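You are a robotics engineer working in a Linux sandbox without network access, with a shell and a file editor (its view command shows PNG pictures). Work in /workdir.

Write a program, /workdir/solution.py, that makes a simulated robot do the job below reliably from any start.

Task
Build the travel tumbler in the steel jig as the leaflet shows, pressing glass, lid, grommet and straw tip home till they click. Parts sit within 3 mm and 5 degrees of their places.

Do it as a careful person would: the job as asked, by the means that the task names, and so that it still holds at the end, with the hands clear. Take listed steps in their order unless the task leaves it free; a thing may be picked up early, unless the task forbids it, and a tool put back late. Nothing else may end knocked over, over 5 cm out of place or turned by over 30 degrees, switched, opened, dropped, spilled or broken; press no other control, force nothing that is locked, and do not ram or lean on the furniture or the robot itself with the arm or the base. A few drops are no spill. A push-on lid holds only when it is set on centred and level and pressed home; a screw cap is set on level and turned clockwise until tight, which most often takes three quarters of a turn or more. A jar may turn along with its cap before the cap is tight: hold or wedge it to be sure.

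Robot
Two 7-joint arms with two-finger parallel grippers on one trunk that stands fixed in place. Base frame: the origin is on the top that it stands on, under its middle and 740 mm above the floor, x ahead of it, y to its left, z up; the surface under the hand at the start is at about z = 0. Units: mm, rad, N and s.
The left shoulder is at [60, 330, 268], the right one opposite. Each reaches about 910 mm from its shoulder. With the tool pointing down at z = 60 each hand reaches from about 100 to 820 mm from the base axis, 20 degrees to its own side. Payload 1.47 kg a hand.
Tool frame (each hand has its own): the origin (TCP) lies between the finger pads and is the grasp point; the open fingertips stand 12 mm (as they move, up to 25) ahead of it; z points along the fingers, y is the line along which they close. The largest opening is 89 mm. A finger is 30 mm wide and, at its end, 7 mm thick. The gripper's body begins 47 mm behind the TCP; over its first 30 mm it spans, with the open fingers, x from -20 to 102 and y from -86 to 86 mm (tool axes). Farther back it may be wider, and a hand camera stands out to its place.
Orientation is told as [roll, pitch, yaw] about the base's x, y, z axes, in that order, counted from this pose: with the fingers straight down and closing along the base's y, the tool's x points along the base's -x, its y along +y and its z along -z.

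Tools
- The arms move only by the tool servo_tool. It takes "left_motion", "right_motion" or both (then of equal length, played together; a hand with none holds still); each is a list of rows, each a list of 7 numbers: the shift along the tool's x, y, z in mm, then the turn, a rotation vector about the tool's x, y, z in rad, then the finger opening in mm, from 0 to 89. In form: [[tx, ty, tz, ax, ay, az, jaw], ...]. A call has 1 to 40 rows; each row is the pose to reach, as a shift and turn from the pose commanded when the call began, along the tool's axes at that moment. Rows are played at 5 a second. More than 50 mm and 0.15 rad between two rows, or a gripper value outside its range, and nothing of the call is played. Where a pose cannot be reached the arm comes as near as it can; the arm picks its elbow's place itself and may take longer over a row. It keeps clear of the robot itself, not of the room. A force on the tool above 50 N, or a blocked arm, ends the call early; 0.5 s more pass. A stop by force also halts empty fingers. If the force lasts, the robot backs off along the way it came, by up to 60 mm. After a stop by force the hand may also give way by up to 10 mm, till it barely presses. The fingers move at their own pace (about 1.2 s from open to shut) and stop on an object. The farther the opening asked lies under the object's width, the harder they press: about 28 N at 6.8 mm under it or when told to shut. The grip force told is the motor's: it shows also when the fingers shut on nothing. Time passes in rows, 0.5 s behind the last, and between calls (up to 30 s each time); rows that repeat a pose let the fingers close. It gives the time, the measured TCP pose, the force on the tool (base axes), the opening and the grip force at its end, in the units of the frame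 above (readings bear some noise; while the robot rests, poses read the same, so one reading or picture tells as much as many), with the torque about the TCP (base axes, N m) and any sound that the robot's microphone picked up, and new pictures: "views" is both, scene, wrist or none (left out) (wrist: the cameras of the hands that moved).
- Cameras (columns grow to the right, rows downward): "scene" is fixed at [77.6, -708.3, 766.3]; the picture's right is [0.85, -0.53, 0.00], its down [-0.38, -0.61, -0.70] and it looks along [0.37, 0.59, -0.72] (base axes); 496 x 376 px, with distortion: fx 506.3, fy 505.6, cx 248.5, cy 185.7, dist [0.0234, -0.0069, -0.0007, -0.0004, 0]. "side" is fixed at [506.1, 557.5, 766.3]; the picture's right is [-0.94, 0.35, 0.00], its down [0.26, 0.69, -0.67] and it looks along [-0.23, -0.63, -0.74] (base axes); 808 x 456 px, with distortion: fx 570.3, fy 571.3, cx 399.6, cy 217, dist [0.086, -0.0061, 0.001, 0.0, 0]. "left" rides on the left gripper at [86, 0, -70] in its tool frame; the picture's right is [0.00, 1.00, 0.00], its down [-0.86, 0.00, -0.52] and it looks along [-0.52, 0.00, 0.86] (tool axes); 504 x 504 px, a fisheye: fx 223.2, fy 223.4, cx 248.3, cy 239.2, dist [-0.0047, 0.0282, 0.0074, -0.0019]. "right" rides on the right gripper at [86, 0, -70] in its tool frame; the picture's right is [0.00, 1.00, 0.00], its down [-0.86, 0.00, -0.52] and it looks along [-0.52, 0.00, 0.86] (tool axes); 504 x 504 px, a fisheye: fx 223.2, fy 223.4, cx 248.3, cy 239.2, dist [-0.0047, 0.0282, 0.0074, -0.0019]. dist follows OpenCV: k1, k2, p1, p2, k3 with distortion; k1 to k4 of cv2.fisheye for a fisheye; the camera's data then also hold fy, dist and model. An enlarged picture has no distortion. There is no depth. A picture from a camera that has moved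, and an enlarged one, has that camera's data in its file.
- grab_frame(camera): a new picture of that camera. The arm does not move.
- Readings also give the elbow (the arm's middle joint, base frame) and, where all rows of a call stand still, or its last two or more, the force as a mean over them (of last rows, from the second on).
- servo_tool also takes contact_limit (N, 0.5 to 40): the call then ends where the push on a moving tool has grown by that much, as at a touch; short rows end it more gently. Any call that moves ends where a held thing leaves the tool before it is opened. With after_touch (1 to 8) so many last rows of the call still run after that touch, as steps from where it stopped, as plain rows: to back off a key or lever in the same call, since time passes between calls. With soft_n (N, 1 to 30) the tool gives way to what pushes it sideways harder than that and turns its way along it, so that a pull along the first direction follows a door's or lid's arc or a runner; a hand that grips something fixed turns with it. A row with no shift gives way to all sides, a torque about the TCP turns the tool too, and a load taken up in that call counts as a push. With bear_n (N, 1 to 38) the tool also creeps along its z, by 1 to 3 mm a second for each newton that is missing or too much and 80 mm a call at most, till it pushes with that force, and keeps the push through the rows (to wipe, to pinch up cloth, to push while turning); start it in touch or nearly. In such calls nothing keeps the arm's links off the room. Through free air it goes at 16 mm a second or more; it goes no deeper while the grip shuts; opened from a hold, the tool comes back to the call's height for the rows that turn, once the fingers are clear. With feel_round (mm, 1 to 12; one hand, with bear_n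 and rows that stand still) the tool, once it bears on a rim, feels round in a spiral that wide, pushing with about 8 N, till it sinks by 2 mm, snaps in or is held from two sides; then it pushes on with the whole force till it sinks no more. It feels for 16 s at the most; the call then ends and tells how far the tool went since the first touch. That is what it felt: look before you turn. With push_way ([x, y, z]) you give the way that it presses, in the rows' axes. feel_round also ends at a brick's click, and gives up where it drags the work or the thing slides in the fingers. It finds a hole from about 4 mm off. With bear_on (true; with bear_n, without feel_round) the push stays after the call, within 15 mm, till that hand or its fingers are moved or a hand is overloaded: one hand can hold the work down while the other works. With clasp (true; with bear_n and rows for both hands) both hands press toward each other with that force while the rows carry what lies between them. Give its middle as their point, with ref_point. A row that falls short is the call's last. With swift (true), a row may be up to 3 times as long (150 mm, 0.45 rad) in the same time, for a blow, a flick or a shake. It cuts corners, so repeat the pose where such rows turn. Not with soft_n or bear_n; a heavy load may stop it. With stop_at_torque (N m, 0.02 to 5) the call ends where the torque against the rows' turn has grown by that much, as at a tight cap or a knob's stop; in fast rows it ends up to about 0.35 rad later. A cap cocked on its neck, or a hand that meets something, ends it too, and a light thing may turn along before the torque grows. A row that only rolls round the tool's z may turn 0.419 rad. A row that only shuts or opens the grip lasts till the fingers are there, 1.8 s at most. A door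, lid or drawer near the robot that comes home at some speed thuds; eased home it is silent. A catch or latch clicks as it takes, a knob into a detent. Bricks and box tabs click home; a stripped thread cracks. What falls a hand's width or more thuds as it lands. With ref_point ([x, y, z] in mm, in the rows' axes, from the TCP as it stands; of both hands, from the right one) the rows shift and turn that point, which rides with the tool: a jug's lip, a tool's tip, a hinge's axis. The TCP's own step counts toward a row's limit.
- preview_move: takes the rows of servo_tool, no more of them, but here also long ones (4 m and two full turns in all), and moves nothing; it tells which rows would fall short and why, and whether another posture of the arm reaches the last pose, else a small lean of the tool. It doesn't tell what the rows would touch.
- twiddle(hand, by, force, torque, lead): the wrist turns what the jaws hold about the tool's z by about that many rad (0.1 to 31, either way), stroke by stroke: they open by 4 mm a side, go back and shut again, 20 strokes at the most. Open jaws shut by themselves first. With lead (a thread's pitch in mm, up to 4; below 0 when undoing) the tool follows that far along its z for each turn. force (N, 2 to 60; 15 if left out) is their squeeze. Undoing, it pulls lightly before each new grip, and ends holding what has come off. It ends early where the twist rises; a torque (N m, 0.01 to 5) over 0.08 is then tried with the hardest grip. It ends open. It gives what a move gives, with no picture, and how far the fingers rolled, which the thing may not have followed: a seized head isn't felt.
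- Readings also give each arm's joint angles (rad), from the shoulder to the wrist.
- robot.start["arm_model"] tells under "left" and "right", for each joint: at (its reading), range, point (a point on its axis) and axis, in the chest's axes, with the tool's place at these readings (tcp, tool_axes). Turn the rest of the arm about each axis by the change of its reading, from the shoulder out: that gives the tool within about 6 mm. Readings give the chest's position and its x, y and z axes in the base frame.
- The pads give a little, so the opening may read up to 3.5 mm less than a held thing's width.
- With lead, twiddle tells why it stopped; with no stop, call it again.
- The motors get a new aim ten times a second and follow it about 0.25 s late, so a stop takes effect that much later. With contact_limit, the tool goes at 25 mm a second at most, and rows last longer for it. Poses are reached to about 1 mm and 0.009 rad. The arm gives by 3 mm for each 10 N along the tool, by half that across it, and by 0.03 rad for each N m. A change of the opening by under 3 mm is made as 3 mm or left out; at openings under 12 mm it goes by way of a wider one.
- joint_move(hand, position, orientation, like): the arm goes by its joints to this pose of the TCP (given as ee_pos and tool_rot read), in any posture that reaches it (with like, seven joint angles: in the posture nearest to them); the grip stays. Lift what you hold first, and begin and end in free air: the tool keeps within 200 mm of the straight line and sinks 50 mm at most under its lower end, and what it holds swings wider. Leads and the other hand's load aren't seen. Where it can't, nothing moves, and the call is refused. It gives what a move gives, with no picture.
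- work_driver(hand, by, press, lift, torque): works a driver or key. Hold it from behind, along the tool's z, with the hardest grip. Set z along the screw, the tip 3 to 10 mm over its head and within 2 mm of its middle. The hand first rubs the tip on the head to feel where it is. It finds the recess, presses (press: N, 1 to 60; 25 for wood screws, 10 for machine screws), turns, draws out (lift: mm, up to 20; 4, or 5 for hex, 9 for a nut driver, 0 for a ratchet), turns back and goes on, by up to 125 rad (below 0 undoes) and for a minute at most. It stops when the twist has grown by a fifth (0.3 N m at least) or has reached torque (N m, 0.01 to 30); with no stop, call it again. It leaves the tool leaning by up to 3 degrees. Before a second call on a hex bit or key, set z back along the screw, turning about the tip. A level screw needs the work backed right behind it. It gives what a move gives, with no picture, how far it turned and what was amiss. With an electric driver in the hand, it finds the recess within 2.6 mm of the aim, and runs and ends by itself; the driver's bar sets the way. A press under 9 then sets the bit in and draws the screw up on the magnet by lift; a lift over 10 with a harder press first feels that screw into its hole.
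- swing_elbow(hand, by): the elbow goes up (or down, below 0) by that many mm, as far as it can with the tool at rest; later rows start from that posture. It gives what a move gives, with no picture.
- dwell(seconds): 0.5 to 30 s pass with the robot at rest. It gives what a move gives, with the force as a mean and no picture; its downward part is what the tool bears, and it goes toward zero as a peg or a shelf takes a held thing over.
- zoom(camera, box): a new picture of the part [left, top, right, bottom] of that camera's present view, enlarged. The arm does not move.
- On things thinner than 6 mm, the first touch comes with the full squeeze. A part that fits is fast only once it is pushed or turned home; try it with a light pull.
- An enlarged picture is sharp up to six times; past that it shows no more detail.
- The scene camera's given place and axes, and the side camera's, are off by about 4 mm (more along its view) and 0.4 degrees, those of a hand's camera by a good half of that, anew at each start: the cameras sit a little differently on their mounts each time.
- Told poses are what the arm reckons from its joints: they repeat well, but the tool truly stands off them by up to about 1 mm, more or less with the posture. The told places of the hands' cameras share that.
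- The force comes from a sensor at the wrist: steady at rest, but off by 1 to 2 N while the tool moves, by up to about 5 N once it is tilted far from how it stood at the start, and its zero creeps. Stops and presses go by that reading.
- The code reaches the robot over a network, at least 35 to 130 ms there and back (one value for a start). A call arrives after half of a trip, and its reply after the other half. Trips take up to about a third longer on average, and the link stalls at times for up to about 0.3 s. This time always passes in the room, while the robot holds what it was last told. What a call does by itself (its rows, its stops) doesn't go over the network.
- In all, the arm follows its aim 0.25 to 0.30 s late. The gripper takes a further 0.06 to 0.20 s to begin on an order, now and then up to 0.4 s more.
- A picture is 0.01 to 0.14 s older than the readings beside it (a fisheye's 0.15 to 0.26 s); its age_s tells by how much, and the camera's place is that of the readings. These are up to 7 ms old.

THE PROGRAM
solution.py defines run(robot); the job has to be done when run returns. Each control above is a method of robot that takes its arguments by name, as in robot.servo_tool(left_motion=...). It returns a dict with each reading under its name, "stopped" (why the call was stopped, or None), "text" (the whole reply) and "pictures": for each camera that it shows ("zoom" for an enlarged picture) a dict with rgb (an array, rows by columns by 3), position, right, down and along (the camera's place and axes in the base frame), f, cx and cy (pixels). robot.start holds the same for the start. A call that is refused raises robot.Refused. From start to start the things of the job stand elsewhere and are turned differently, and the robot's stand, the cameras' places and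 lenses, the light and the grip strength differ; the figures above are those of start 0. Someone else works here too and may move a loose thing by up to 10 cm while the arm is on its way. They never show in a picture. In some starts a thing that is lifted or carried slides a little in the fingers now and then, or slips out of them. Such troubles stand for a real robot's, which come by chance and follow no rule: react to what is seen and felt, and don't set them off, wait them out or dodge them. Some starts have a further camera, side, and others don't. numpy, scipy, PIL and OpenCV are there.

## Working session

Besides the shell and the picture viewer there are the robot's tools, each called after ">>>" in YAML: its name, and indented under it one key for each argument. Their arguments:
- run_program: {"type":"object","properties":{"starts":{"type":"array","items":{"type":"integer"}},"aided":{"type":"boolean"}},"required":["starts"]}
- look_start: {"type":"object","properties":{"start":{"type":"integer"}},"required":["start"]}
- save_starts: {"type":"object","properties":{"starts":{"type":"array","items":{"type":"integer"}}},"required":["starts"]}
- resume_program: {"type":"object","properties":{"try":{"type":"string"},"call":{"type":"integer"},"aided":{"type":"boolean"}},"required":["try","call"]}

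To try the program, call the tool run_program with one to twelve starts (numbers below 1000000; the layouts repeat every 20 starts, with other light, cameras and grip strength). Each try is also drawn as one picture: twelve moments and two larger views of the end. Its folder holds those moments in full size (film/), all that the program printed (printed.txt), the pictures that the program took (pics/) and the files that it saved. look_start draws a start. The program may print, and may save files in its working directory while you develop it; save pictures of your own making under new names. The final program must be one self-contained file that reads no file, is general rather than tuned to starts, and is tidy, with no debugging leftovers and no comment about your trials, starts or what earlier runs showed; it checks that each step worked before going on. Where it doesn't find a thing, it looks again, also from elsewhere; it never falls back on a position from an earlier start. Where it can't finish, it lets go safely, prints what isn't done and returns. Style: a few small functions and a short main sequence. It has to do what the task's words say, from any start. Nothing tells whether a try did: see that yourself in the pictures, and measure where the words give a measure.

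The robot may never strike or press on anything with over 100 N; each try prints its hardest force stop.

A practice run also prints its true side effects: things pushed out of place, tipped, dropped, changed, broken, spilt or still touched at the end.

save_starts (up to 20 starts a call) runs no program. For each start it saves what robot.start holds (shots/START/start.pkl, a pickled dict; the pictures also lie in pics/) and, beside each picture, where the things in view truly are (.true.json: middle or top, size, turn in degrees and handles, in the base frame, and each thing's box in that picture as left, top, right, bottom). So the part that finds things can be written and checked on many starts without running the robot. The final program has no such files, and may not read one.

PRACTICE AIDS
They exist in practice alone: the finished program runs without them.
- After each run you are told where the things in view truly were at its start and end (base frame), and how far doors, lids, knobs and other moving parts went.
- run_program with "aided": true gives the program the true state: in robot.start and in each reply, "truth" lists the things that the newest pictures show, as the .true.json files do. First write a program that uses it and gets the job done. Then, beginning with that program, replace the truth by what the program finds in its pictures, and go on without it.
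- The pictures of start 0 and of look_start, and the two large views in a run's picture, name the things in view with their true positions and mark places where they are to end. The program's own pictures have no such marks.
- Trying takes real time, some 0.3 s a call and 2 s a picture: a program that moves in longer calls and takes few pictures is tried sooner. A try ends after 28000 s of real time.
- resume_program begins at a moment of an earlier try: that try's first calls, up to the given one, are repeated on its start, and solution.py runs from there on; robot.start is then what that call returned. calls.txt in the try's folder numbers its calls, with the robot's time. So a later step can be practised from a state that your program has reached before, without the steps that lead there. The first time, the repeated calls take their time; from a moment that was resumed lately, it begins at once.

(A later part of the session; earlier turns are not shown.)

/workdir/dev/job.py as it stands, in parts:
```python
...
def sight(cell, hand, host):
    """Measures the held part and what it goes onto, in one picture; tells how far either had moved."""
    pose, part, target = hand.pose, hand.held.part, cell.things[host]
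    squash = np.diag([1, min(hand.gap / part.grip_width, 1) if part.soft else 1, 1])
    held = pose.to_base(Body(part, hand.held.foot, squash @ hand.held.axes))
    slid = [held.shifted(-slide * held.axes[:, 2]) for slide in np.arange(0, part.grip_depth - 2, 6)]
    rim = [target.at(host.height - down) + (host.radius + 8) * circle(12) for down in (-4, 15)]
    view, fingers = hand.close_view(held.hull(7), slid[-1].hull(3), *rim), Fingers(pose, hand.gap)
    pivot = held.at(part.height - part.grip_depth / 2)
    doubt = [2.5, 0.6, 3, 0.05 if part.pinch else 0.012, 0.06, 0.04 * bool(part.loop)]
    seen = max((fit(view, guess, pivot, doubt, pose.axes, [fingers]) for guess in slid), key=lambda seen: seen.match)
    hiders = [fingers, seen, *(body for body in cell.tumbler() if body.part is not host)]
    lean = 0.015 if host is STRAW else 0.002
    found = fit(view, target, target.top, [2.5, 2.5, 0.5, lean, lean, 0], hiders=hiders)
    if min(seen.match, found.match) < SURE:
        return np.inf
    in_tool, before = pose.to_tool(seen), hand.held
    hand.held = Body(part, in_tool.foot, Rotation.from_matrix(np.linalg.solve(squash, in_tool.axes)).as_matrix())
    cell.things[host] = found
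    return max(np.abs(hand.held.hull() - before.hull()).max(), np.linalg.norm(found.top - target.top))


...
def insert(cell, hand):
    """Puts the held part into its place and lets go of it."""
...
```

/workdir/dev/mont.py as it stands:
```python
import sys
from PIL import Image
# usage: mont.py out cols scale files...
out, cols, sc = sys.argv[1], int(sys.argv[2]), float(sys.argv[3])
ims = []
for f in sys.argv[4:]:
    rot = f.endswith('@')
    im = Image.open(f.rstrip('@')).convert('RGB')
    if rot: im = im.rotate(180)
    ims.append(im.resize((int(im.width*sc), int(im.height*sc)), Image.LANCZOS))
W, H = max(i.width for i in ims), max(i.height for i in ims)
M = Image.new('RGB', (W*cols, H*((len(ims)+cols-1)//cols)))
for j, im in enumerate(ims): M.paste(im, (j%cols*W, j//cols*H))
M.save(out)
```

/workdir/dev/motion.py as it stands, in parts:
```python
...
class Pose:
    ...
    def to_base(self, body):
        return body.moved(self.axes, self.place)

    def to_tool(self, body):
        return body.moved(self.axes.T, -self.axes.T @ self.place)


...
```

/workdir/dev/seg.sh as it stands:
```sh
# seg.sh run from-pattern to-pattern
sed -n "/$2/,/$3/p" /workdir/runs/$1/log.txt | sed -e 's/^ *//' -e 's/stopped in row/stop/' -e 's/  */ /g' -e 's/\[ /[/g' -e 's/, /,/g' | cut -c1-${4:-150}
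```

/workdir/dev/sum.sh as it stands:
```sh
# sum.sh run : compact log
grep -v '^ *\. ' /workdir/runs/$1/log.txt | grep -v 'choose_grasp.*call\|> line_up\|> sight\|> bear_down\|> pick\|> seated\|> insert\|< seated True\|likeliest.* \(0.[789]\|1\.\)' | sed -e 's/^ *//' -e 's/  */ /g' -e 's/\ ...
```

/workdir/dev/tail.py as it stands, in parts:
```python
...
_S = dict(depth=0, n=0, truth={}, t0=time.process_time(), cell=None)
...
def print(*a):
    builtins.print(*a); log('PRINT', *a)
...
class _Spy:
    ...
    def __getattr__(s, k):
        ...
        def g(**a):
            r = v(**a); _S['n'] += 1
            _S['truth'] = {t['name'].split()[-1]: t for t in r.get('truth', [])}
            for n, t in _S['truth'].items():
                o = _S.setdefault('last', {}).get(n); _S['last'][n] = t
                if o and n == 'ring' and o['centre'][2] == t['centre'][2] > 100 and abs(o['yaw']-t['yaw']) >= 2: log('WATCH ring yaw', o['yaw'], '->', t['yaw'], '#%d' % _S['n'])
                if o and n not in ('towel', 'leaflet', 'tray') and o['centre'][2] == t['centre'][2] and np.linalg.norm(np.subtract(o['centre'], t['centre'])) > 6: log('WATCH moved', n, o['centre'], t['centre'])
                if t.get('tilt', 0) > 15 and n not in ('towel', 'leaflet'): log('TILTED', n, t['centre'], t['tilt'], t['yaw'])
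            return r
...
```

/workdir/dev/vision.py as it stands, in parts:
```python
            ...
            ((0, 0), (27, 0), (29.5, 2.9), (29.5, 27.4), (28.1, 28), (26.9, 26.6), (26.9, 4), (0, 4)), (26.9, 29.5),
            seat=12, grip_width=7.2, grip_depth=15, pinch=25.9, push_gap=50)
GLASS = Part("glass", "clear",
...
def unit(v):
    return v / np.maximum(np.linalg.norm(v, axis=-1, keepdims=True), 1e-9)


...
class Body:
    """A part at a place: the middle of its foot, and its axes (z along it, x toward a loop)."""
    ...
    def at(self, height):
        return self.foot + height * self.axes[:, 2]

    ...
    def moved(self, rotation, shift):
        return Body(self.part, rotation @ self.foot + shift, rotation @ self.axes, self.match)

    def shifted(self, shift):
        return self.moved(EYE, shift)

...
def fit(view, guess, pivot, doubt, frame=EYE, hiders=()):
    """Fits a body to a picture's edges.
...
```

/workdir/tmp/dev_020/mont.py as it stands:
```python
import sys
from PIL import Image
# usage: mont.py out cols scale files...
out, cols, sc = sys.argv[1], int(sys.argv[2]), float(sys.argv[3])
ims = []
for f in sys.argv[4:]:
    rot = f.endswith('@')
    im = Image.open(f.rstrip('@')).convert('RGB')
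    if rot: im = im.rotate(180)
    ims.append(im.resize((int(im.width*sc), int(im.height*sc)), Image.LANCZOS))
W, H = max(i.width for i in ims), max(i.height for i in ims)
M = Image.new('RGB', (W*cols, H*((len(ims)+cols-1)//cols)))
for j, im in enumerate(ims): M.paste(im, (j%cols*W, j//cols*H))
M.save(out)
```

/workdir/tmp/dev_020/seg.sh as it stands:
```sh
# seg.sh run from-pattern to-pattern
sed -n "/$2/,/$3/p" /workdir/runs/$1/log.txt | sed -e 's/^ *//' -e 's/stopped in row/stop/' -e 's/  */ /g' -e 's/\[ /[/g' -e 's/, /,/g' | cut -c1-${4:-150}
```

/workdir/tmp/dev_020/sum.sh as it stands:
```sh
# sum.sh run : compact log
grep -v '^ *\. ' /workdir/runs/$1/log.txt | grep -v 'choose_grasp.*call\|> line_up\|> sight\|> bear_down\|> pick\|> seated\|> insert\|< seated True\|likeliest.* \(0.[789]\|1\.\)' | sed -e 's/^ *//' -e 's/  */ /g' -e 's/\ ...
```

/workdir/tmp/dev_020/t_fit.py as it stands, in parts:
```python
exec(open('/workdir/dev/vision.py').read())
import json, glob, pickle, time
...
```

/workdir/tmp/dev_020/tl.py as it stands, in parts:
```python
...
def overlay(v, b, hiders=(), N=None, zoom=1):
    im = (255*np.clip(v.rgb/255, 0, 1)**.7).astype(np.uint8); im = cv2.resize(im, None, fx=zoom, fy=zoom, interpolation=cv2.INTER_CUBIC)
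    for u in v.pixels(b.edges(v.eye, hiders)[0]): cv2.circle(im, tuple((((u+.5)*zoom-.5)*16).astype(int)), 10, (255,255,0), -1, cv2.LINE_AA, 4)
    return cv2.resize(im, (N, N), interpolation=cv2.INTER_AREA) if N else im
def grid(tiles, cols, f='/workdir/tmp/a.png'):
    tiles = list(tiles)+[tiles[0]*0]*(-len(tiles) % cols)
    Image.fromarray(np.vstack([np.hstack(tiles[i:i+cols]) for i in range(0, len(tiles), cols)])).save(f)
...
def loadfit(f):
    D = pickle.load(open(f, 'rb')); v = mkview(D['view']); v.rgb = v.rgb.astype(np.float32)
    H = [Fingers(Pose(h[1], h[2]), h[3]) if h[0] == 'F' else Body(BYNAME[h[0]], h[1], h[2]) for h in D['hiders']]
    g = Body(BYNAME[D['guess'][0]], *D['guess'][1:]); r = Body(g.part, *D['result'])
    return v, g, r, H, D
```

>>> run_program:
  starts: [3,4,6,7,11,12]
  aided: true

```text
start 3: the program ran to its end; ended at 423 s after 217 calls; force stops 0; side effects: none; picture: runs/022_start3/film.png
truly, at the start (base frame, mm): steel jig middle [226.0, 146.0, 11.0], turned 136.0 degrees; silicone boot middle [232.0, 347.0, 19.0], turned 93.0 degrees; cork band middle [342.0, 352.0, 26.0], turned 93.0 degrees; carry ring middle [228.0, 439.0, 11.0], turned 153.0 degrees; long steel straw middle [357.0, -187.0, 103.0], turned 91.0 degrees; slim tumbler glass middle [337.0, 446.0, 70.0], turned 93.0 degrees; tumbler lid middle [356.0, -95.0, 19.0], turned 91.0 degrees; straw grommet middle [246.0, -96.0, 15.0], turned 91.0 degrees; straw tip middle [247.0, -188.0, 21.0], turned 91.0 degrees; tumbler leaflet middle [548.0, 171.0, 133.0], turned -95.0 degrees; red body tray middle [285.0, 396.0, 7.0], turned -87.0 degrees; red lid tray middle [302.0, -142.0, 15.0], turned -89.0 degrees; tea towel middle [440.0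, -399.0, 23.0], its own corners [[573.0, -312.0, 22.0], [556.0, -396.0, 1.0], [343.0, -436.0, 1.0], [463.0, -372.0, 45.0]], 24% lying open
truly, at the end (base frame, mm): steel jig middle [226.0, 146.0, 11.0], turned 136.0 degrees; silicone boot middle [239.0, 354.0, 19.0], turned -146.0 degrees; cork band middle [342.0, 352.0, 26.0], turned 93.0 degrees; carry ring middle [228.0, 439.0, 11.0], turned 153.0 degrees; long steel straw middle [357.0, -187.0, 103.0], turned 91.0 degrees; slim tumbler glass middle [337.0, 446.0, 70.0], turned 93.0 degrees; tumbler lid middle [356.0, -95.0, 19.0], turned 91.0 degrees; straw grommet middle [246.0, -96.0, 15.0], turned 91.0 degrees; straw tip middle [247.0, -188.0, 21.0], turned 91.0 degrees; tea towel middle [440.0, -399.0, 23.0], its own corners [[573.0, -312.0, 22.0], [556.0, -396.0, 1.0], [343.0, -436.0, 1.0], [463.0, -372.0, 45.0]], 24% lying open; red body tray middle [285.0, 396.0, 7.0], turned -87.0 degrees; tumbler leaflet middle [548.0, 171.0, 133.0], turned -95.0 degrees
Trying again: the boot and its place do not show clearly
Trying again: the boot and its place do not show clearly
Trying again: the boot and its place do not show clearly
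Trying again: the boot and its place do not show clearly
Trying again: the boot and its place do not show clearly
Trying again: the boot and its place do not show clearly
Stopped: the boot could not be put in its place. Not done: boot, glass, cork band, carry ring, lid, grommet, straw, straw tip.

start 4: the program ran to its end; ended at 438 s after 217 calls; force stops 0; side effects: none; picture: runs/022_start4/film.png
truly, at the start (base frame, mm): steel jig middle [286.0, -123.0, 11.0], turned -170.0 degrees; silicone boot middle [288.0, 133.0, 19.0], turned 84.0 degrees; cork band middle [397.0, 122.0, 26.0], turned 84.0 degrees; carry ring middle [297.0, 226.0, 11.0], turned 144.0 degrees; long steel straw middle [406.0, -378.0, 103.0], turned 91.0 degrees; slim tumbler glass middle [407.0, 215.0, 70.0], turned 84.0 degrees; tumbler lid middle [405.0, -286.0, 19.0], turned 91.0 degrees; straw grommet middle [295.0, -287.0, 15.0], turned 91.0 degrees; straw tip middle [296.0, -379.0, 21.0], turned 91.0 degrees; tumbler leaflet middle [605.0, -32.0, 133.0], turned -88.0 degrees; tea towel middle [490.0, -599.0, 23.0], its own corners [[623.0, -512.0, 22.0], [606.0, -596.0, 1.0], [393.0, -636.0, 1.0], [514.0, -572.0, 45.0]], 24% lying open; red body tray middle [347.0, 174.0, 7.0], turned -96.0 degrees; red lid tray middle [351.0, -334.0, 15.0], turned -89.0 degrees
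truly, at the end (base frame, mm): steel jig middle [286.0, -123.0, 11.0], turned -170.0 degrees; silicone boot middle [286.0, 140.0, 19.0], turned 108.0 degrees; cork band middle [397.0, 122.0, 26.0], turned 84.0 degrees; carry ring middle [297.0, 225.0, 11.0], turned 144.0 degrees; long steel straw middle [406.0, -378.0, 103.0], turned 91.0 degrees; slim tumbler glass middle [407.0, 215.0, 70.0], turned 84.0 degrees; tumbler lid middle [405.0, -286.0, 19.0], turned 91.0 degrees; straw grommet middle [295.0, -287.0, 15.0], turned 91.0 degrees; straw tip middle [296.0, -379.0, 21.0], turned 91.0 degrees; red lid tray middle [351.0, -334.0, 15.0], turned -89.0 degrees; tea towel middle [490.0, -599.0, 23.0], its own corners [[623.0, -512.0, 22.0], [606.0, -596.0, 1.0], [393.0, -636.0, 1.0], [514.0, -572.0, 45.0]], 24% lying open; red body tray middle [347.0, 174.0, 7.0], turned -96.0 degrees
Trying again: the boot and its place do not show clearly
Trying again: the boot and its place do not show clearly
Trying again: the boot and its place do not show clearly
Trying again: the boot and its place do not show clearly
Trying again: the boot and its place do not show clearly
Trying again: the boot and its place do not show clearly
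Stopped: the boot could not be put in its place. Not done: boot, glass, cork band, carry ring, lid, grommet, straw, straw tip.

start 6: the program ran to its end; ended at 433 s after 216 calls; force stops 0; side effects: none; picture: runs/022_start6/film.png
truly, at the start (base frame, mm): steel jig middle [293.0, 4.0, 11.0], turned -14.0 degrees; silicone boot middle [278.0, 231.0, 19.0], turned 91.0 degrees; cork band middle [388.0, 233.0, 26.0], turned 91.0 degrees; carry ring middle [277.0, 324.0, 11.0], turned 151.0 degrees; long steel straw middle [398.0, -266.0, 103.0], turned 94.0 degrees; slim tumbler glass middle [387.0, 327.0, 70.0], turned 91.0 degrees; tumbler lid middle [392.0, -174.0, 19.0], turned 94.0 degrees; straw grommet middle [282.0, -181.0, 15.0], turned 94.0 degrees; straw tip middle [288.0, -273.0, 21.0], turned 94.0 degrees; red lid tray middle [340.0, -224.0, 15.0], turned -86.0 degrees; tumbler leaflet middle [587.0, -4.0, 133.0], turned -92.0 degrees; red body tray middle [332.0, 279.0, 7.0], turned -89.0 degrees
truly, at the end (base frame, mm): steel jig middle [293.0, 4.0, 11.0], turned -14.0 degrees; silicone boot middle [282.0, 228.0, 19.0], turned 86.0 degrees; cork band middle [388.0, 233.0, 26.0], turned 91.0 degrees; carry ring middle [277.0, 324.0, 11.0], turned 151.0 degrees; long steel straw middle [398.0, -266.0, 103.0], turned 94.0 degrees; slim tumbler glass middle [387.0, 327.0, 70.0], turned 91.0 degrees; tumbler lid middle [392.0, -174.0, 19.0], turned 94.0 degrees; straw grommet middle [282.0, -181.0, 15.0], turned 94.0 degrees; straw tip middle [288.0, -273.0, 21.0], turned 94.0 degrees; tea towel middle [490.0, -499.0, 23.0], its own corners [[623.0, -412.0, 22.0], [606.0, -496.0, 1.0], [393.0, -536.0, 1.0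], [514.0, -472.0, 45.0]], 24% lying open; red body tray middle [333.0, 279.0, 7.0], turned -89.0 degrees; red lid tray middle [340.0, -224.0, 15.0], turned -86.0 degrees
Trying again: the boot and its place do not show clearly
Trying again: the boot and its place do not show clearly
Trying again: the boot and its place do not show clearly
Trying again: the boot and its place do not show clearly
Trying again: the boot and its place do not show clearly
Trying again: the boot and its place do not show clearly
Stopped: the boot could not be put in its place. Not done: boot, glass, cork band, carry ring, lid, grommet, straw, straw tip.

start 7: the program ran to its end; ended at 396 s after 199 calls; force stops 0; side effects: none; picture: runs/022_start7/film.png
truly, at the start (base frame, mm): steel jig middle [243.0, 47.0, 11.0], turned -21.0 degrees; silicone boot middle [232.0, 219.0, 19.0], turned 84.0 degrees; cork band middle [341.0, 207.0, 26.0], turned 84.0 degrees; carry ring middle [242.0, 311.0, 11.0], turned 144.0 degrees; long steel straw middle [347.0, -241.0, 103.0], turned 90.0 degrees; slim tumbler glass middle [351.0, 300.0, 70.0], turned 84.0 degrees; tumbler lid middle [348.0, -149.0, 19.0], turned 90.0 degrees; straw grommet middle [238.0, -148.0, 15.0], turned 90.0 degrees; straw tip middle [237.0, -240.0, 21.0], turned 90.0 degrees; tumbler leaflet middle [550.0, 54.0, 133.0], turned -89.0 degrees; red lid tray middle [293.0, -195.0, 15.0], turned -90.0 degrees; tea towel middle [440.0, -499.0, 23.0], its own corners [[573.0, -412.0, 22.0], [556.0, -496.0, 1.0], [343.0, -536.0, 1.0], [464.0, -472.0, 45.0]], 24% lying open; red body tray middle [291.0, 259.0, 7.0], turned -96.0 degrees
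truly, at the end (base frame, mm): steel jig middle [243.0, 47.0, 11.0], turned -21.0 degrees; silicone boot middle [257.0, 203.0, 19.0], turned 79.0 degrees; cork band middle [341.0, 207.0, 26.0], turned 84.0 degrees; carry ring middle [242.0, 311.0, 11.0], turned 144.0 degrees; long steel straw middle [347.0, -241.0, 103.0], turned 90.0 degrees; slim tumbler glass middle [351.0, 300.0, 70.0], turned 84.0 degrees; tumbler lid middle [348.0, -149.0, 19.0], turned 90.0 degrees; straw grommet middle [238.0, -148.0, 15.0], turned 90.0 degrees; straw tip middle [237.0, -240.0, 21.0], turned 90.0 degrees; tea towel middle [440.0, -499.0, 23.0], its own corners [[573.0, -412.0, 22.0], [556.0, -496.0, 1.0], [343.0, -536.0, 1.0], [464.0, -472.0, 45.0]], 24% lying open; red body tray middle [291.0, 259.0, 7.0], turned -96.0 degrees; red lid tray middle [293.0, -195.0, 15.0], turned -90.0 degrees
Trying again: the boot is not where it was
Trying again: the boot and its place do not show clearly
Trying again: the boot and its place do not show clearly
Trying again: the boot and its place do not show clearly
Trying again: the boot and its place do not show clearly
Trying again: the boot and its place do not show clearly
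Stopped: the boot could not be put in its place. Not done: boot, glass, cork band, carry ring, lid, grommet, straw, straw tip.

start 11: the program ran to its end; ended at 444 s after 217 calls; force stops 0; side effects: none; picture: runs/022_start11/film.png
truly, at the start (base frame, mm): steel jig middle [355.0, 82.0, 11.0], turned 170.0 degrees; silicone boot middle [237.0, 264.0, 19.0], turned 87.0 degrees; cork band middle [347.0, 258.0, 26.0], turned 87.0 degrees; carry ring middle [242.0, 356.0, 11.0], turned 147.0 degrees; long steel straw middle [351.0, -200.0, 103.0], turned 96.0 degrees; slim tumbler glass middle [352.0, 352.0, 70.0], turned 87.0 degrees; tumbler lid middle [340.0, -108.0, 19.0], turned 96.0 degrees; straw grommet middle [231.0, -121.0, 15.0], turned 96.0 degrees; straw tip middle [241.0, -212.0, 21.0], turned 96.0 degrees; tumbler leaflet middle [547.0, 70.0, 133.0], turned -87.0 degrees; red lid tray middle [291.0, -161.0, 15.0], turned -84.0 degrees; red body tray middle [295.0, 308.0, 7.0], turned -93.0 degrees; tea towel middle [440.0, -449.0, 23.0], its own corners [[573.0, -362.0, 22.0], [556.0, -446.0, 1.0], [343.0, -486.0, 1.0], [463.0, -422.0, 45.0]], 24% lying open
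truly, at the end (base frame, mm): steel jig middle [355.0, 82.0, 11.0], turned 170.0 degrees; silicone boot middle [243.0, 263.0, 19.0], turned 44.0 degrees; cork band middle [347.0, 258.0, 26.0], turned 87.0 degrees; carry ring middle [242.0, 356.0, 11.0], turned 147.0 degrees; long steel straw middle [351.0, -200.0, 103.0], turned 96.0 degrees; slim tumbler glass middle [352.0, 352.0, 70.0], turned 87.0 degrees; tumbler lid middle [340.0, -108.0, 19.0], turned 96.0 degrees; straw grommet middle [231.0, -121.0, 15.0], turned 96.0 degrees; straw tip middle [241.0, -212.0, 21.0], turned 96.0 degrees; tea towel middle [440.0, -449.0, 23.0], its own corners [[573.0, -362.0, 22.0], [556.0, -446.0, 1.0], [343.0, -486.0, 1.0], [463.0, -422.0, 45.0]], 24% lying open; red body tray middle [295.0, 308.0, 7.0], turned -93.0 degrees
Trying again: the boot and its place do not show clearly
Trying again: the boot and its place do not show clearly
Trying again: the boot and its place do not show clearly
Trying again: the boot and its place do not show clearly
Trying again: the boot and its place do not show clearly
Trying again: the boot and its place do not show clearly
Stopped: the boot could not be put in its place. Not done: boot, glass, cork band, carry ring, lid, grommet, straw, straw tip.

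start 12: the program ran to its end; ended at 434 s after 206 calls; force stops 0; side effects: none; picture: runs/022_start12/film.png
truly, at the start (base frame, mm): steel jig middle [401.0, -50.0, 11.0], turned -83.0 degrees; silicone boot middle [280.0, 167.0, 19.0], turned 89.0 degrees; cork band middle [390.0, 164.0, 26.0], turned 89.0 degrees; carry ring middle [282.0, 260.0, 11.0], turned 149.0 degrees; long steel straw middle [400.0, -314.0, 103.0], turned 95.0 degrees; slim tumbler glass middle [392.0, 258.0, 70.0], turned 89.0 degrees; tumbler lid middle [393.0, -222.0, 19.0], turned 95.0 degrees; straw grommet middle [283.0, -231.0, 15.0], turned 95.0 degrees; straw tip middle [290.0, -323.0, 21.0], turned 95.0 degrees; tumbler leaflet middle [600.0, -52.0, 133.0], turned -91.0 degrees; red lid tray middle [341.0, -274.0, 15.0], turned -85.0 degrees; red body tray middle [336.0, 213.0, 7.0], turned -91.0 degrees; tea towel middle [490.0, -549.0, 23.0], its own corners [[623.0, -462.0, 22.0], [606.0, -546.0, 1.0], [393.0, -586.0, 1.0], [514.0, -522.0, 45.0]], 24% lying open
truly, at the end (base frame, mm): steel jig middle [401.0, -50.0, 11.0], turned -83.0 degrees; silicone boot middle [305.0, 192.0, 19.0], turned 36.0 degrees; cork band middle [390.0, 164.0, 26.0], turned 89.0 degrees; carry ring middle [283.0, 260.0, 11.0], turned 149.0 degrees; long steel straw middle [400.0, -314.0, 103.0], turned 95.0 degrees; slim tumbler glass middle [393.0, 258.0, 70.0], turned 89.0 degrees; tumbler lid middle [393.0, -222.0, 19.0], turned 95.0 degrees; straw grommet middle [283.0, -231.0, 15.0], turned 95.0 degrees; straw tip middle [290.0, -323.0, 21.0], turned 95.0 degrees; tea towel middle [490.0, -549.0, 23.0], its own corners [[623.0, -462.0, 22.0],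 [606.0, -546.0, 1.0], [393.0, -586.0, 1.0], [514.0, -522.0, 45.0]], 24% lying open; red lid tray middle [341.0, -274.0, 15.0], turned -85.0 degrees; red body tray middle [336.0, 213.0, 7.0], turned -91.0 degrees
Trying again: the boot is not where it was
Trying again: the boot and its place do not show clearly
Trying again: the boot and its place do not show clearly
Trying again: the boot and its place do not show clearly
Trying again: the boot and its place do not show clearly
Trying again: the boot and its place do not show clearly
Stopped: the boot could not be put in its place. Not done: boot, glass, cork band, carry ring, lid, grommet, straw, straw tip.
```

```bash
cd /workdir && for s in 3 4 6 7 11 12; do grep 'calib worst' runs/022_start$s/log.txt | tr -d '\n'; echo; done; sh dev/sum.sh 022_start6 170 | sed -n '/install left boot/,/PRINT/p' | head -24; cd runs/022_start6; python ../../dev/mont.py /workdir/tmp/m.png 3 0.8 $(ls fit*_boot.jpg | head -3)
```

```text
  calib worst 2.2  calib worst 1.6
  calib worst 0.8  calib worst 1.9
  calib worst 2.9  calib worst 1.2
  calib worst 1.0  calib worst 1.3
  calib worst 1.2  calib worst 1.0
  calib worst 1.8  calib worst 1.2
> install left boot call 50
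< choose_grasp (1.57,0,1)
fit boot m0.89 mid [278.5 231.4 19.2] moved [0.5 -1.6 0.2] tilt [0. 0.2] ERR [0.5 0.4 0.2] T 0 91.0 #55
fit boot m0.36 mid [279. 233.3 14.3] moved [1. 0.3 0.3] tilt [0.1 0.2] ERR [1. 2.3 -4.7] T 0 91.0 #55
fit boot m0.14 mid [293.6 31.2 64.1] moved [0.1 0.5 -1.2] tilt [-4.4 0.1] ERR [0.6 1.2 -1.9] T 0 90.0 #62
fit boot m0.19 mid [294.8 34. 57.4] moved [1.3 3.2 -1.8] tilt [-4.2 3.4] ERR [1.8 4. -8.6] T 0 90.0 #62
fit boot m0.24 mid [294.7 37.1 52.] moved [1.2 6.3 -1.2] tilt [-4.6 5.3] ERR [1.7 7.1 -14.] T 0 90.0 #62
fit jig m0.92 mid [294. 4.4 10.9] moved [1.1 -0.3 -0.1] tilt [-0. -0.] ERR [1. 0.4 -0.1] T 0 -14.0 #62
< sight inf
fit boot m0.14 mid [292.9 30.9 67.1] moved [-0.6 -0.3 1.9] tilt [-3.8 -2.5] ERR [-0.1 -0.1 1.1] T 0 90.0 #64
fit boot m0.21 mid [294.8 35.5 54.9] moved [1.3 4.3 -4.4] tilt [-5.7 5.7] ERR [1.8 4.5 -11.1] T 0 90.0 #64
fit boot m0.18 mid [293.3 37. 53.2] moved [-0.2 5.9 0.] tilt [-0.3 3.7] ERR [0.3 6. -12.8] T 0 90.0 #64
fit jig m0.91 mid [293.9 4.2 10.9] moved [1. -0.5 -0.1] tilt [-0. -0.] ERR [0.9 0.2 -0.1] T 0 -14.0 #64
< sight inf
fit boot m0.15 mid [280. 31.4 66.9] moved [-0.5 -0.1 1.7] tilt [-4.1 -2.7] ERR [0. 0.4 1.9] T 0 90.0 #66
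fit boot m0.16 mid [280.2 34.6 58.2] moved [-0.3 3. -1.1] tilt [-1.8 2.4] ERR [0.2 3.6 -6.8] T 0 90.0 #66
fit boot m0.18 mid [281.9 35.3 55.4] moved [1.4 3.7 2.2] tilt [-4.2 4.6] ERR [1.9 4.3 -9.6] T 0 90.0 #66
fit jig m0.87 mid [293.8 4. 11.] moved [0.9 -0.6 0.] tilt [0. 0.] ERR [0.8 0. 0.] T 0 -14.0 #66
< sight inf
WATCH moved boot [280.0, 31.0, 65.0] [304.0, 31.0, 65.0]
fit boot m0.14 mid [305.2 29.9 64.3] moved [0.5 -1.1 -0.5] tilt [-5.8 1.9] ERR [1.2 -1.1 -0.7] T 0 90.0 #68
fit boot m0.15 mid [304.1 33.5 59.3] moved [-0.5 2.5 0.4] tilt [-1.9 1.7] ERR [0.1 2.5 -5.7] T 0 90.0 #68
fit boot m0.20 mid [305.8 35.8 53.3] moved [1.1 4.8 0.5] tilt [-4.2 5.3] ERR [1.8 4.8 -11.7] T 0 90.0 #68
fit jig m0.92 mid [293.7 4.1 10.8] moved [0.8 -0.5 -0.2] tilt [-0. 0.] ERR [0.7 0.1 -0.2] T 0 -14.0 #68
```

View /workdir/tmp/m.png

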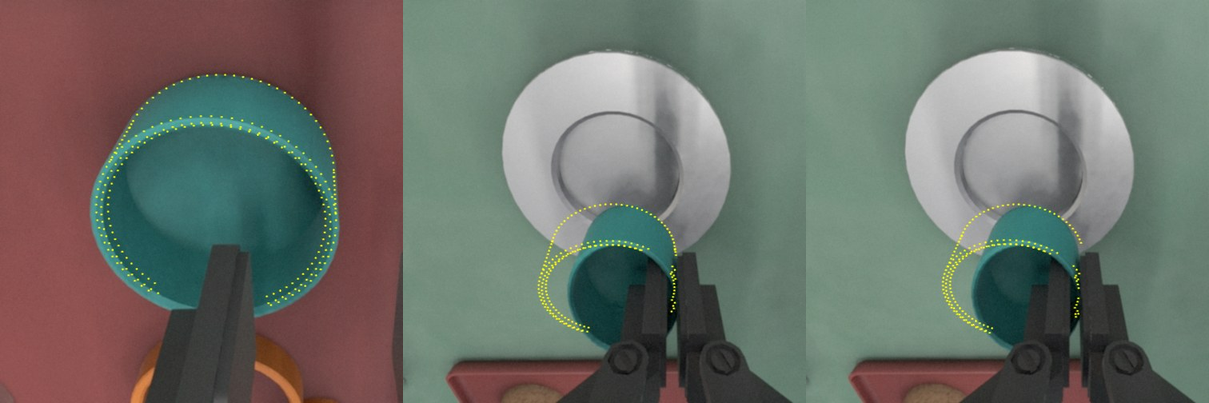

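```bash
cd /workdir && sh dev/seg.sh 022_start6 'install left boot' 'PRINT' 130 | grep '^\. ' | head -14; for s in 0 1 3 6 7 8 10 11 13 15; do sh dev/seg.sh 020_start$s 'install left boot' 'install left glass' 130 | grep '^\. ' | grep 'gap [45]' | sed -n '1p;2p;5p;6p;7p' | sed 's/.*F//' | tr '\n' '|' | cut -c1-200; echo; done
```

```text
. l 3 t110 [349.6,480.1,329.5] [-0.1 0.1 90. ] F [0.0,0.1,0.4] gap 29.7 0.0 
. l 9 t112 [251.5,232.6,329.7] [-0.1 0.1 90. ] F [0.2,0.2,0.0] gap 29.7 0.1 
. l 26 t118 [252.5,232.5,200.3] [-0.1 0.1 89.9] F [0.0,-0.1,0.1] gap 29.7 0.1 
. l 25 t124 [252.1,232.8,80.0] [-0.1 0.1 90. ] F [-0.2,0.1,0.2] gap 29.7 0.1 
. l 2 t125 [252.9,231.9,70.2] [-0.1 0.1 90. ] F [-0.1,-0.1,0.1] gap 29.7 0.1 
. l 10 t128 [252.6,231.3,43.2] [-0.1 0.1 90. ] F [-0.1,0.0,-0.1] gap 29.7 0.0 
. l 3 t130 [252.6,231.3,43.2] [-0.1 0.1 90. ] F [0.4,-0.3,0.4] gap 4.8 26.0 
. l 7 t132 [252.6,231.1,73.5] [-0.1 0.1 90. ] F [-0.2,-0.1,-0.2] gap 4.8 26.4 
. l 2 t133 [252.5,231.5,89.1] [-0.1 0.1 90. ] F [0.2,-0.3,-0.3] gap 4.8 26.6 
. l 7 t135 [267.5,30.7,89.2] [-0.1 0.1 90. ] F [0.1,0.1,-0.1] gap 4.8 26.4 
. l 2 t137 [267.6,31.1,89.2] [-0.1 0.1 90. ] F [0.2,0.1,-0.2] gap 4.8 25.9 
. l 2 t139 [254.6,31.5,89.2] [-0.1 0.1 90. ] F [0.2,-0.2,-0.1] gap 4.8 25.8 
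. l 2 t141 [278.7,30.9,88.8] [-0.1 0.1 90. ] F [0.3,-0.2,0.1] gap 4.8 26.2 
 [-0.2,0.0,2.5] gap 52.1 3.3 | [-0.1,-0.2,0.2] gap 52.1 2.5 | [0.0,0.0,0.3] gap 52.1 1.7 | [0.1,-0.2,0.1] gap 52.1 2.6 | [-0.1,-0.3,0.2] gap 52.1 2.0 stop 9 (left hand)|

 [0.1,0.3,2.4] gap 52.4 3.4 | [0.3,0.4,-0.1] gap 52.0 2.8 | [0.2,-0.1,-0.2] gap 52.0 3.1 | [-0.2,0.3,-0.1] gap 52.0 2.7 | [0.3,0.1,0.0] gap 52.0 2.7 |

 [-0.1,-0.1,2.1] gap 52.0 2.3 | [0.1,-0.2,-0.4] gap 52.0 2.2 | [0.1,-0.3,0.4] gap 52.0 2.3 | [0.2,-0.2,0.4] gap 52.0 1.9 | [0.2,-0.5,0.5] gap 52.0 2.5 stop 6 (left hand)|

 [-0.5,0.6,2.5] gap 52.4 3.3 | [0.0,-0.4,-0.1] gap 52.1 2.4 | [0.1,0.0,0.1] gap 52.1 2.5 | [-0.3,0.0,-0.3] gap 52.1 2.8 | [-0.1,-0.1,-0.3] gap 52.1 2.9 |

 [-1.3,0.3,2.6] gap 52.9 4.4 | [-0.1,0.1,-0.4] gap 52.6 3.4 | [0.1,0.0,-0.5] gap 52.6 4.0 | [0.1,-0.1,-0.5] gap 52.6 3.8 | [-0.3,0.1,-0.2] gap 52.6 3.7 stop 9 (left hand)|

 [-0.6,0.6,4.2] gap 52.0 4.5 | [0.1,-0.1,0.0] gap 51.5 4.2 | [0.0,-0.1,0.3] gap 51.5 3.2 | [0.5,-0.4,0.3] gap 51.5 4.0 | [0.0,0.0,0.8] gap 52.0 3.9 stop 9 (left hand)|

 [0.1,-0.1,2.5] gap 52.4 3.3 | [0.5,-0.5,0.1] gap 52.4 3.6 | [0.5,-0.6,0.1] gap 52.4 3.5 | [0.5,-0.5,-0.1] gap 52.0 3.2 | [0.8,-0.2,0.3] gap 52.4 3.0 stop 9 (left hand)|

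 [-0.3,0.3,3.0] gap 52.4 3.2 | [-0.2,0.2,-0.2] gap 52.0 3.3 | [-0.2,0.1,0.5] gap 52.0 2.7 | [0.0,0.1,0.6] gap 52.0 3.0 | [-0.2,-0.4,0.7] gap 52.0 3.2 stop 8 (left hand)|

 [-0.3,0.1,2.1] gap 52.4 3.5 | [0.0,-0.1,-0.5] gap 52.0 2.6 | [-0.4,-0.1,-0.2] gap 52.0 2.4 | [0.1,0.1,-0.5] gap 52.0 2.7 | [-0.3,0.1,-0.5] gap 52.0 2.9 stop 9 (left hand)|

 [0.1,-0.1,0.2] gap 57.6 0.1 | [-0.1,-0.1,2.3] gap 52.1 3.6 | [0.0,0.0,0.0] gap 52.1 3.3 | [0.2,0.0,0.0] gap 52.1 2.9 | [0.0,0.1,-0.2] gap 52.1 3.3 |
```

```bash
cd /workdir && grep -c slipped runs/01[5-9]*/log.txt; sh dev/seg.sh 016_start4 'install left boot' 'install left glass' 130 | grep '^\. ' | head -16; python - <<'E'
import sys,glob,pickle,numpy as np
sys.path.insert(0,'/workdir/dev')
print(open('/workdir/dev/tl.py').read())
E
```

```text
runs/015_start2/log.txt:0
runs/016_start0/log.txt:0
runs/016_start1/log.txt:0
runs/016_start3/log.txt:0
runs/016_start4/log.txt:0
runs/016_start5/log.txt:0
runs/016_start9/log.txt:0
runs/017_start4/log.txt:0
runs/018_start4/log.txt:0
runs/019_start4/log.txt:0
. l 3 t110 [350.1,479.9,330.1] [0.1 0. 90. ] F [-0.2,-0.3,0.1] gap 80.7 0.0 
. l 12 t114 [287.4,133.3,329.7] [-0.1 -0.1 104.9] F [-0.2,0.1,0.0] gap 80.7 0.0 
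. l 26 t119 [287.9,133.5,200.4] [0. -0.1 104.9] F [0.0,-0.2,0.3] gap 80.7 0.0 
. l 26 t125 [287.9,134.3,76.3] [-0.1 -0.1 104.9] F [-0.3,-0.1,0.1] gap 80.7 0.1 
. l 2 t126 [286.6,134.1,62.3] [-0.1 -0.1 104.9] F [0.0,-0.1,-0.2] gap 80.7 0.0 
. l 9 t129 [286.9,134.8,40.4] [-0.1 -0.1 104.9] F [-0.1,-0.4,0.3] gap 80.7 0.1 
. l 3 t132 [286.9,134.8,40.9] [0. -0.1 104.9] F [-0.3,-0.5,0.9] gap 51.3 2.7 
. l 3 t134 [286.9,134.8,40.8] [0. -0.1 104.9] F [-0.6,-0.3,0.3] gap 81.2 0.0 
. l 7 t136 [287.1,134.3,90.8] [0. -0.1 104.9] F [0.1,-0.2,0.0] gap 81.2 0.0 
. l 11 t138 [287.2,135.3,329.9] [-0.1 0.1 105. ] F [-0.3,-0.2,0.0] gap 81.2 0.0 
. l 5 t140 [307.7,248.3,329.4] [0.2 0. 90. ] F [0.1,-0.6,-0.1] gap 81.2 0.2 
. l 5 t142 [388.2,137.4,330.6] [0.2 -0.1 90. ] F [-0.1,-0.2,0.5] gap 81.2 0.0 
. l 3 t143 [388.1,137.3,330.5] [0.2 -0.1 90.1] F [-0.4,-0.3,0.4] gap 81.2 0.0 
. l 4 t145 [288.2,134.4,330.0] [0. -0.1 105.1] F [-0.1,-0.5,0.0] gap 81.2 0.1 
. l 26 t151 [287.9,134.2,200.3] [0. -0.1 105. ] F [0.1,-0.1,0.0] gap 81.2 0.1 
. l 26 t156 [287.8,133.8,76.3] [0. -0.1 105. ] F [-0.2,-0.2,0.5] gap 81.2 0.0 
import sys
for _f in ('vision', 'finder', 'motion'): exec(open(f'/workdir/dev/{_f}.py').read())
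import json, glob, pickle, time
from PIL import Image
np.set_printoptions(precision=2, suppress=True, linewidth=200)
BY = {p.name.split()[-1]: p for p in (JIG,)+STEPS}
def loadpic(f):
    j = json.load(open(f.replace('.png', '.json'))); j = {k: np.array(v) if isinstance(v, list) else v for k, v in j.items()}
    j['rgb'] = np.array(Image.open(f).convert('RGB')); return j
def overlay(v, b, hiders=(), N=None, zoom=1):
    im = (255*np.clip(v.rgb/255, 0, 1)**.7).astype(np.uint8); im = cv2.resize(im, None, fx=zoom, fy=zoom, interpolation=cv2.INTER_CUBIC)
    for u in v.pixels(b.edges(v.eye, hiders)[0]): cv2.circle(im, tuple((((u+.5)*zoom-.5)*16).astype(int)), 10, (255,255,0), -1, cv2.LINE_AA, 4)
    return cv2.resize(im, (N, N), interpolation=cv2.INTER_AREA) if N else im
def grid(tiles, cols, f='/workdir/tmp/a.png'):
    tiles = list(tiles)+[tiles[0]*0]*(-len(tiles) % cols)
    Image.fromarray(np.vstack([np.hstack(tiles[i:i+cols]) for i in range(0, len(tiles), cols)])).save(f)
def centre(t):
    c = np.array([*t['centre'][:2], 0.]); a = np.radians(t['yaw'])
    return c - 11.5*np.array([np.cos(a), np.sin(a), 0])*('ring' in t['name'])
def load(f):
    D = pickle.load(open(f, 'rb')); W = dict(zip(('left', 'right'), D['white']))
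    return [View(p, white=W[n]) for n, p, _ in D['pics']], {k.split()[-1]: t for k, t in D['truth'].items()}
def mkview(d):
    v = View.__new__(View); v.__dict__.update(d); return v
def load(f):
    D = pickle.load(open(f, 'rb'))
    return [mkview(d) for d in D['wide']], [mkview(d) for d in D['close']], {k.split()[-1]: t for k, t in D['truth'].items()}
BYNAME = {p.name: p for p in (JIG, HOLDER)+STEPS}
def loadfit(f):
    D = pickle.load(open(f, 'rb')); v = mkview(D['view']); v.rgb = v.rgb.astype(np.float32)
    H = [Fingers(Pose(h[1], h[2]), h[3]) if h[0] == 'F' else Body(BYNAME[h[0]], h[1], h[2]) for h in D['hiders']]
    g = Body(BYNAME[D['guess'][0]], *D['guess'][1:]); r = Body(g.part, *D['result'])
    return v, g, r, H, D
```

```bash
cd /workdir && cat > dev/t_sq.py <<'E'
exec(open('/workdir/dev/tl.py').read())
tiles=[]
for s in (3,4,6,7,11,12):
    fs=[f for f in sorted(glob.glob(f'/workdir/runs/022_start{s}/fit*_boot.pkl'))]
    n=0
    for f in fs:
        v,g,r,H,D=loadfit(f)
        if len(H)!=1 or D['doubt'][1]!=0.6: continue
        n+=1
        if n not in (1,5,9): continue
        pose=H[0].pose; t=pose.to_tool(g); t=t.shifted(12*t.axes[:,2])
        res=[]
        for sq in np.arange(0.62,1.0,0.04):
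            for sx in (1,1.05):
                S=np.diag([sx,sq,1]); b=pose.to_base(t.moved(S,0))
                o=fit(v,b,D['pivot'],D['doubt'],D['frame'],H); res.append((o.match,sq,sx,o))
        m,sq,sx,o=max(res,key=lambda x:x[0])
        back=pose.to_base(pose.to_tool(o).moved(np.diag([1/sx,1/sq,1]),0))
        print(s,f[-16:],'gap',H[0].gap,'sq %.2f sx %.2f m%.2f'%(sq,sx,m),'err',back.at(14)-D['truth']['centre'],'tilt',np.degrees(unit(back.axes[:,2])[:2]),D['truth']['tilt'], ' '.join('%.2f'%x[0] for x in res[::2]))
        if n==1: tiles.append(overlay(v,o,H,400))
grid(tiles,3)
E
python dev/t_sq.py
```

```text
3 /fit062_boot.pkl gap 4.8 sq 0.74 sx 1.05 m0.85 err [ 1.17  5.72 -4.07] tilt [0.3  1.37] 1 0.45 0.48 0.80 0.71 0.53 0.37 0.30 0.22 0.24 0.22
3 /fit090_boot.pkl gap 5.1 sq 0.70 sx 1.00 m0.84 err [0.29 0.59 1.04] tilt [0.49 0.57] 1 0.38 0.47 0.84 0.77 0.55 0.33 0.23 0.18 0.19 0.17
3 /fit118_boot.pkl gap 5.1 sq 0.70 sx 1.00 m0.82 err [ 0.76  1.36 -0.52] tilt [0.35 0.61] 1 0.37 0.60 0.82 0.67 0.50 0.24 0.21 0.18 0.21 0.18
4 /fit063_boot.pkl gap 4.8 sq 0.74 sx 1.05 m0.80 err [-0.49  3.27 -1.93] tilt [0.01 0.51] 0 0.38 0.46 0.70 0.79 0.58 0.49 0.30 0.23 0.21 0.18
4 /fit091_boot.pkl gap 5.3 sq 0.74 sx 1.00 m0.79 err [-1.04  2.13 -0.69] tilt [-0.28 -0.03] 0 0.38 0.48 0.73 0.79 0.56 0.53 0.30 0.26 0.23 0.19
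4 /fit119_boot.pkl gap 4.8 sq 0.74 sx 1.00 m0.79 err [ 0.53  1.4  -1.91] tilt [0.1  0.78] 0 0.36 0.47 0.63 0.79 0.62 0.56 0.40 0.28 0.25 0.19
6 /fit062_boot.pkl gap 4.8 sq 0.70 sx 1.00 m0.81 err [ 1.59  1.07 -1.07] tilt [ 0.12 -0.05] 0 0.35 0.54 0.81 0.56 0.51 0.34 0.23 0.17 0.18 0.14
6 /fit090_boot.pkl gap 4.8 sq 0.70 sx 1.00 m0.78 err [ 0.38  0.53 -0.08] tilt [ 0.03 -0.5 ] 0 0.36 0.64 0.78 0.56 0.49 0.36 0.23 0.17 0.19 0.13
6 /fit118_boot.pkl gap 4.8 sq 0.70 sx 1.00 m0.77 err [0.86 0.38 0.52] tilt [-0.18 -0.18] 0 0.41 0.63 0.77 0.52 0.49 0.35 0.23 0.23 0.18 0.12
7 /fit073_boot.pkl gap 4.7 sq 0.74 sx 1.05 m0.86 err [-1.38  0.41  0.55] tilt [ 0.04 -0.09] 0 0.31 0.53 0.76 0.77 0.64 0.48 0.34 0.28 0.27 0.20
7 /fit101_boot.pkl gap 4.7 sq 0.74 sx 1.05 m0.86 err [-1.75  0.76  0.16] tilt [-0.51 -0.16] 0 0.33 0.47 0.77 0.84 0.59 0.50 0.30 0.26 0.23 0.22
7 /fit129_boot.pkl gap 4.7 sq 0.74 sx 1.05 m0.85 err [-2.18  0.43  0.1 ] tilt [-0.49 -0.03] 0 0.35 0.51 0.74 0.82 0.57 0.52 0.34 0.25 0.25 0.24
11 /fit062_boot.pkl gap 4.8 sq 0.74 sx 1.05 m0.83 err [ 1.57  1.83 -1.32] tilt [-0.39  0.17] 0 0.43 0.49 0.79 0.76 0.64 0.36 0.25 0.26 0.27 0.26
11 /fit090_boot.pkl gap 4.4 sq 0.70 sx 1.00 m0.82 err [ 0.47 -0.38  0.4 ] tilt [0.01 0.2 ] 0 0.46 0.56 0.82 0.66 0.54 0.39 0.33 0.24 0.25 0.24
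11 /fit118_boot.pkl gap 4.8 sq 0.74 sx 1.05 m0.85 err [ 1.24  1.97 -2.98] tilt [-0.34  1.02] 0 0.41 0.55 0.78 0.82 0.63 0.40 0.30 0.30 0.27 0.26
12 /fit074_boot.pkl gap 4.0 sq 0.70 sx 1.00 m0.82 err [ 0.07  1.17 -0.17] tilt [-0.18  0.15] 0 0.45 0.58 0.82 0.65 0.50 0.32 0.25 0.19 0.21 0.19
12 /fit103_boot.pkl gap 4.0 sq 0.70 sx 1.00 m0.79 err [ 0.15  0.78 -0.22] tilt [-0.34  0.06] 0 0.38 0.54 0.79 0.65 0.52 0.42 0.24 0.21 0.17 0.18
12 /fit133_boot.pkl gap 4.7 sq 0.74 sx 1.05 m0.74 err [ 0.79  4.08 -4.08] tilt [1.27 1.2 ] 0 0.36 0.47 0.67 0.61 0.40 0.44 0.28 0.20 0.15 0.19
```

View /workdir/tmp/a.png

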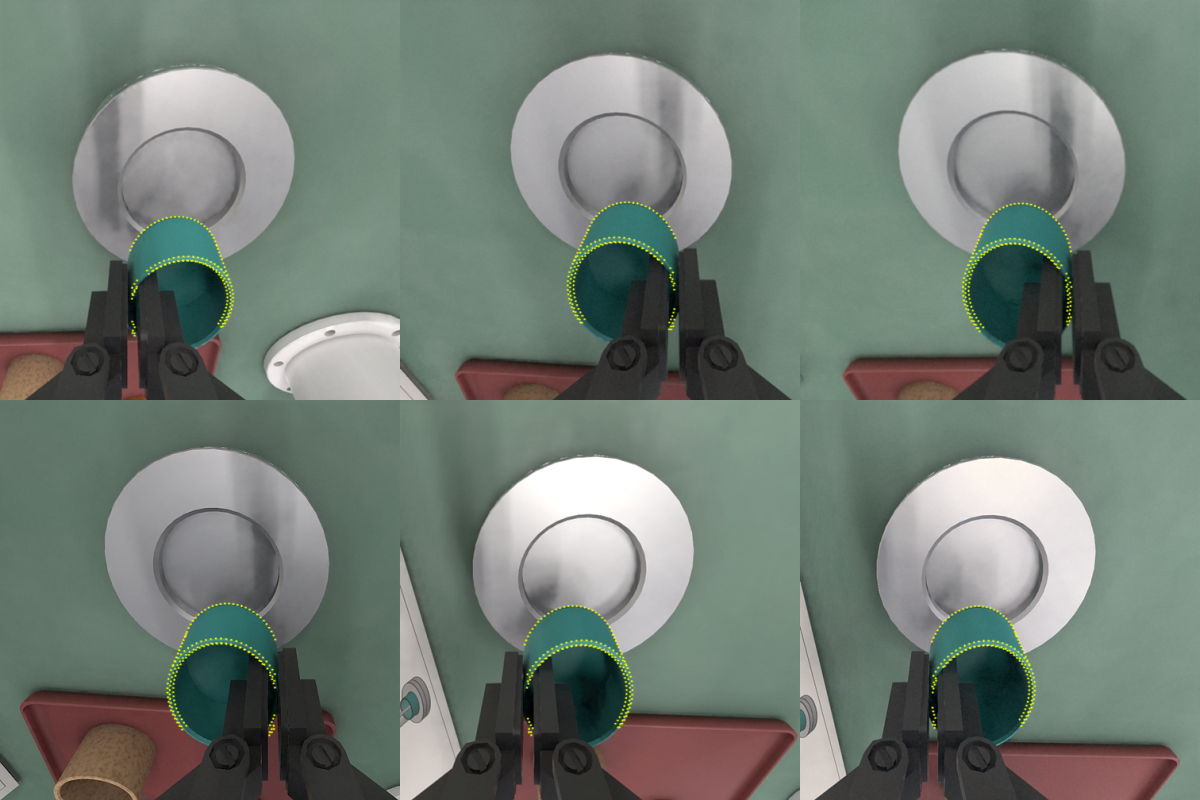

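```bash
cd /workdir && python - <<'E'
p='/workdir/dev/job.py'; s=open(p).read()
s=s.replace("""    squash = np.diag([1, min(hand.gap / part.grip_width, 1) if part.soft else 1, 1])
    held = pose.to_base(Body(part, hand.held.foot, squash @ hand.held.axes))
""","""    squash = np.diag([1, np.clip(hand.gap / part.grip_width, 0.7, 1) if part.soft else 1, 1])
    held = pose.to_base(hand.held.moved(squash, 0))
""")
s=s.replace("""    in_tool, before = pose.to_tool(seen), hand.held
    hand.held = Body(part, in_tool.foot, Rotation.from_matrix(np.linalg.solve(squash, in_tool.axes)).as_matrix())
""","""    eased, before = pose.to_tool(seen).moved(np.linalg.inv(squash), 0), hand.held
    hand.held = Body(part, eased.foot, Rotation.from_matrix(eased.axes).as_matrix())
""")
open(p,'w').write(s)
p='/workdir/dev/vision.py'; s=open(p).read()
s=s.replace("seat=12, grip_width=7.2, grip_depth=15, pinch=25.9, push_gap=50)","seat=12, grip_width=8, grip_depth=15, pinch=25.9, push_gap=50, soft=True)")
open(p,'w').write(s)
p='/workdir/dev/tail.py'; s=open(p).read()
s=s.replace("o['centre'][2] == t['centre'][2] and np","o['centre'][2] == t['centre'][2] and not any(h.held for h in _S['cell'].hands if h.held and h.held.part.name.endswith(n)) and np")
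open(p,'w').write(s)
E
sh dev/build.sh
```

```text
(no output)
```

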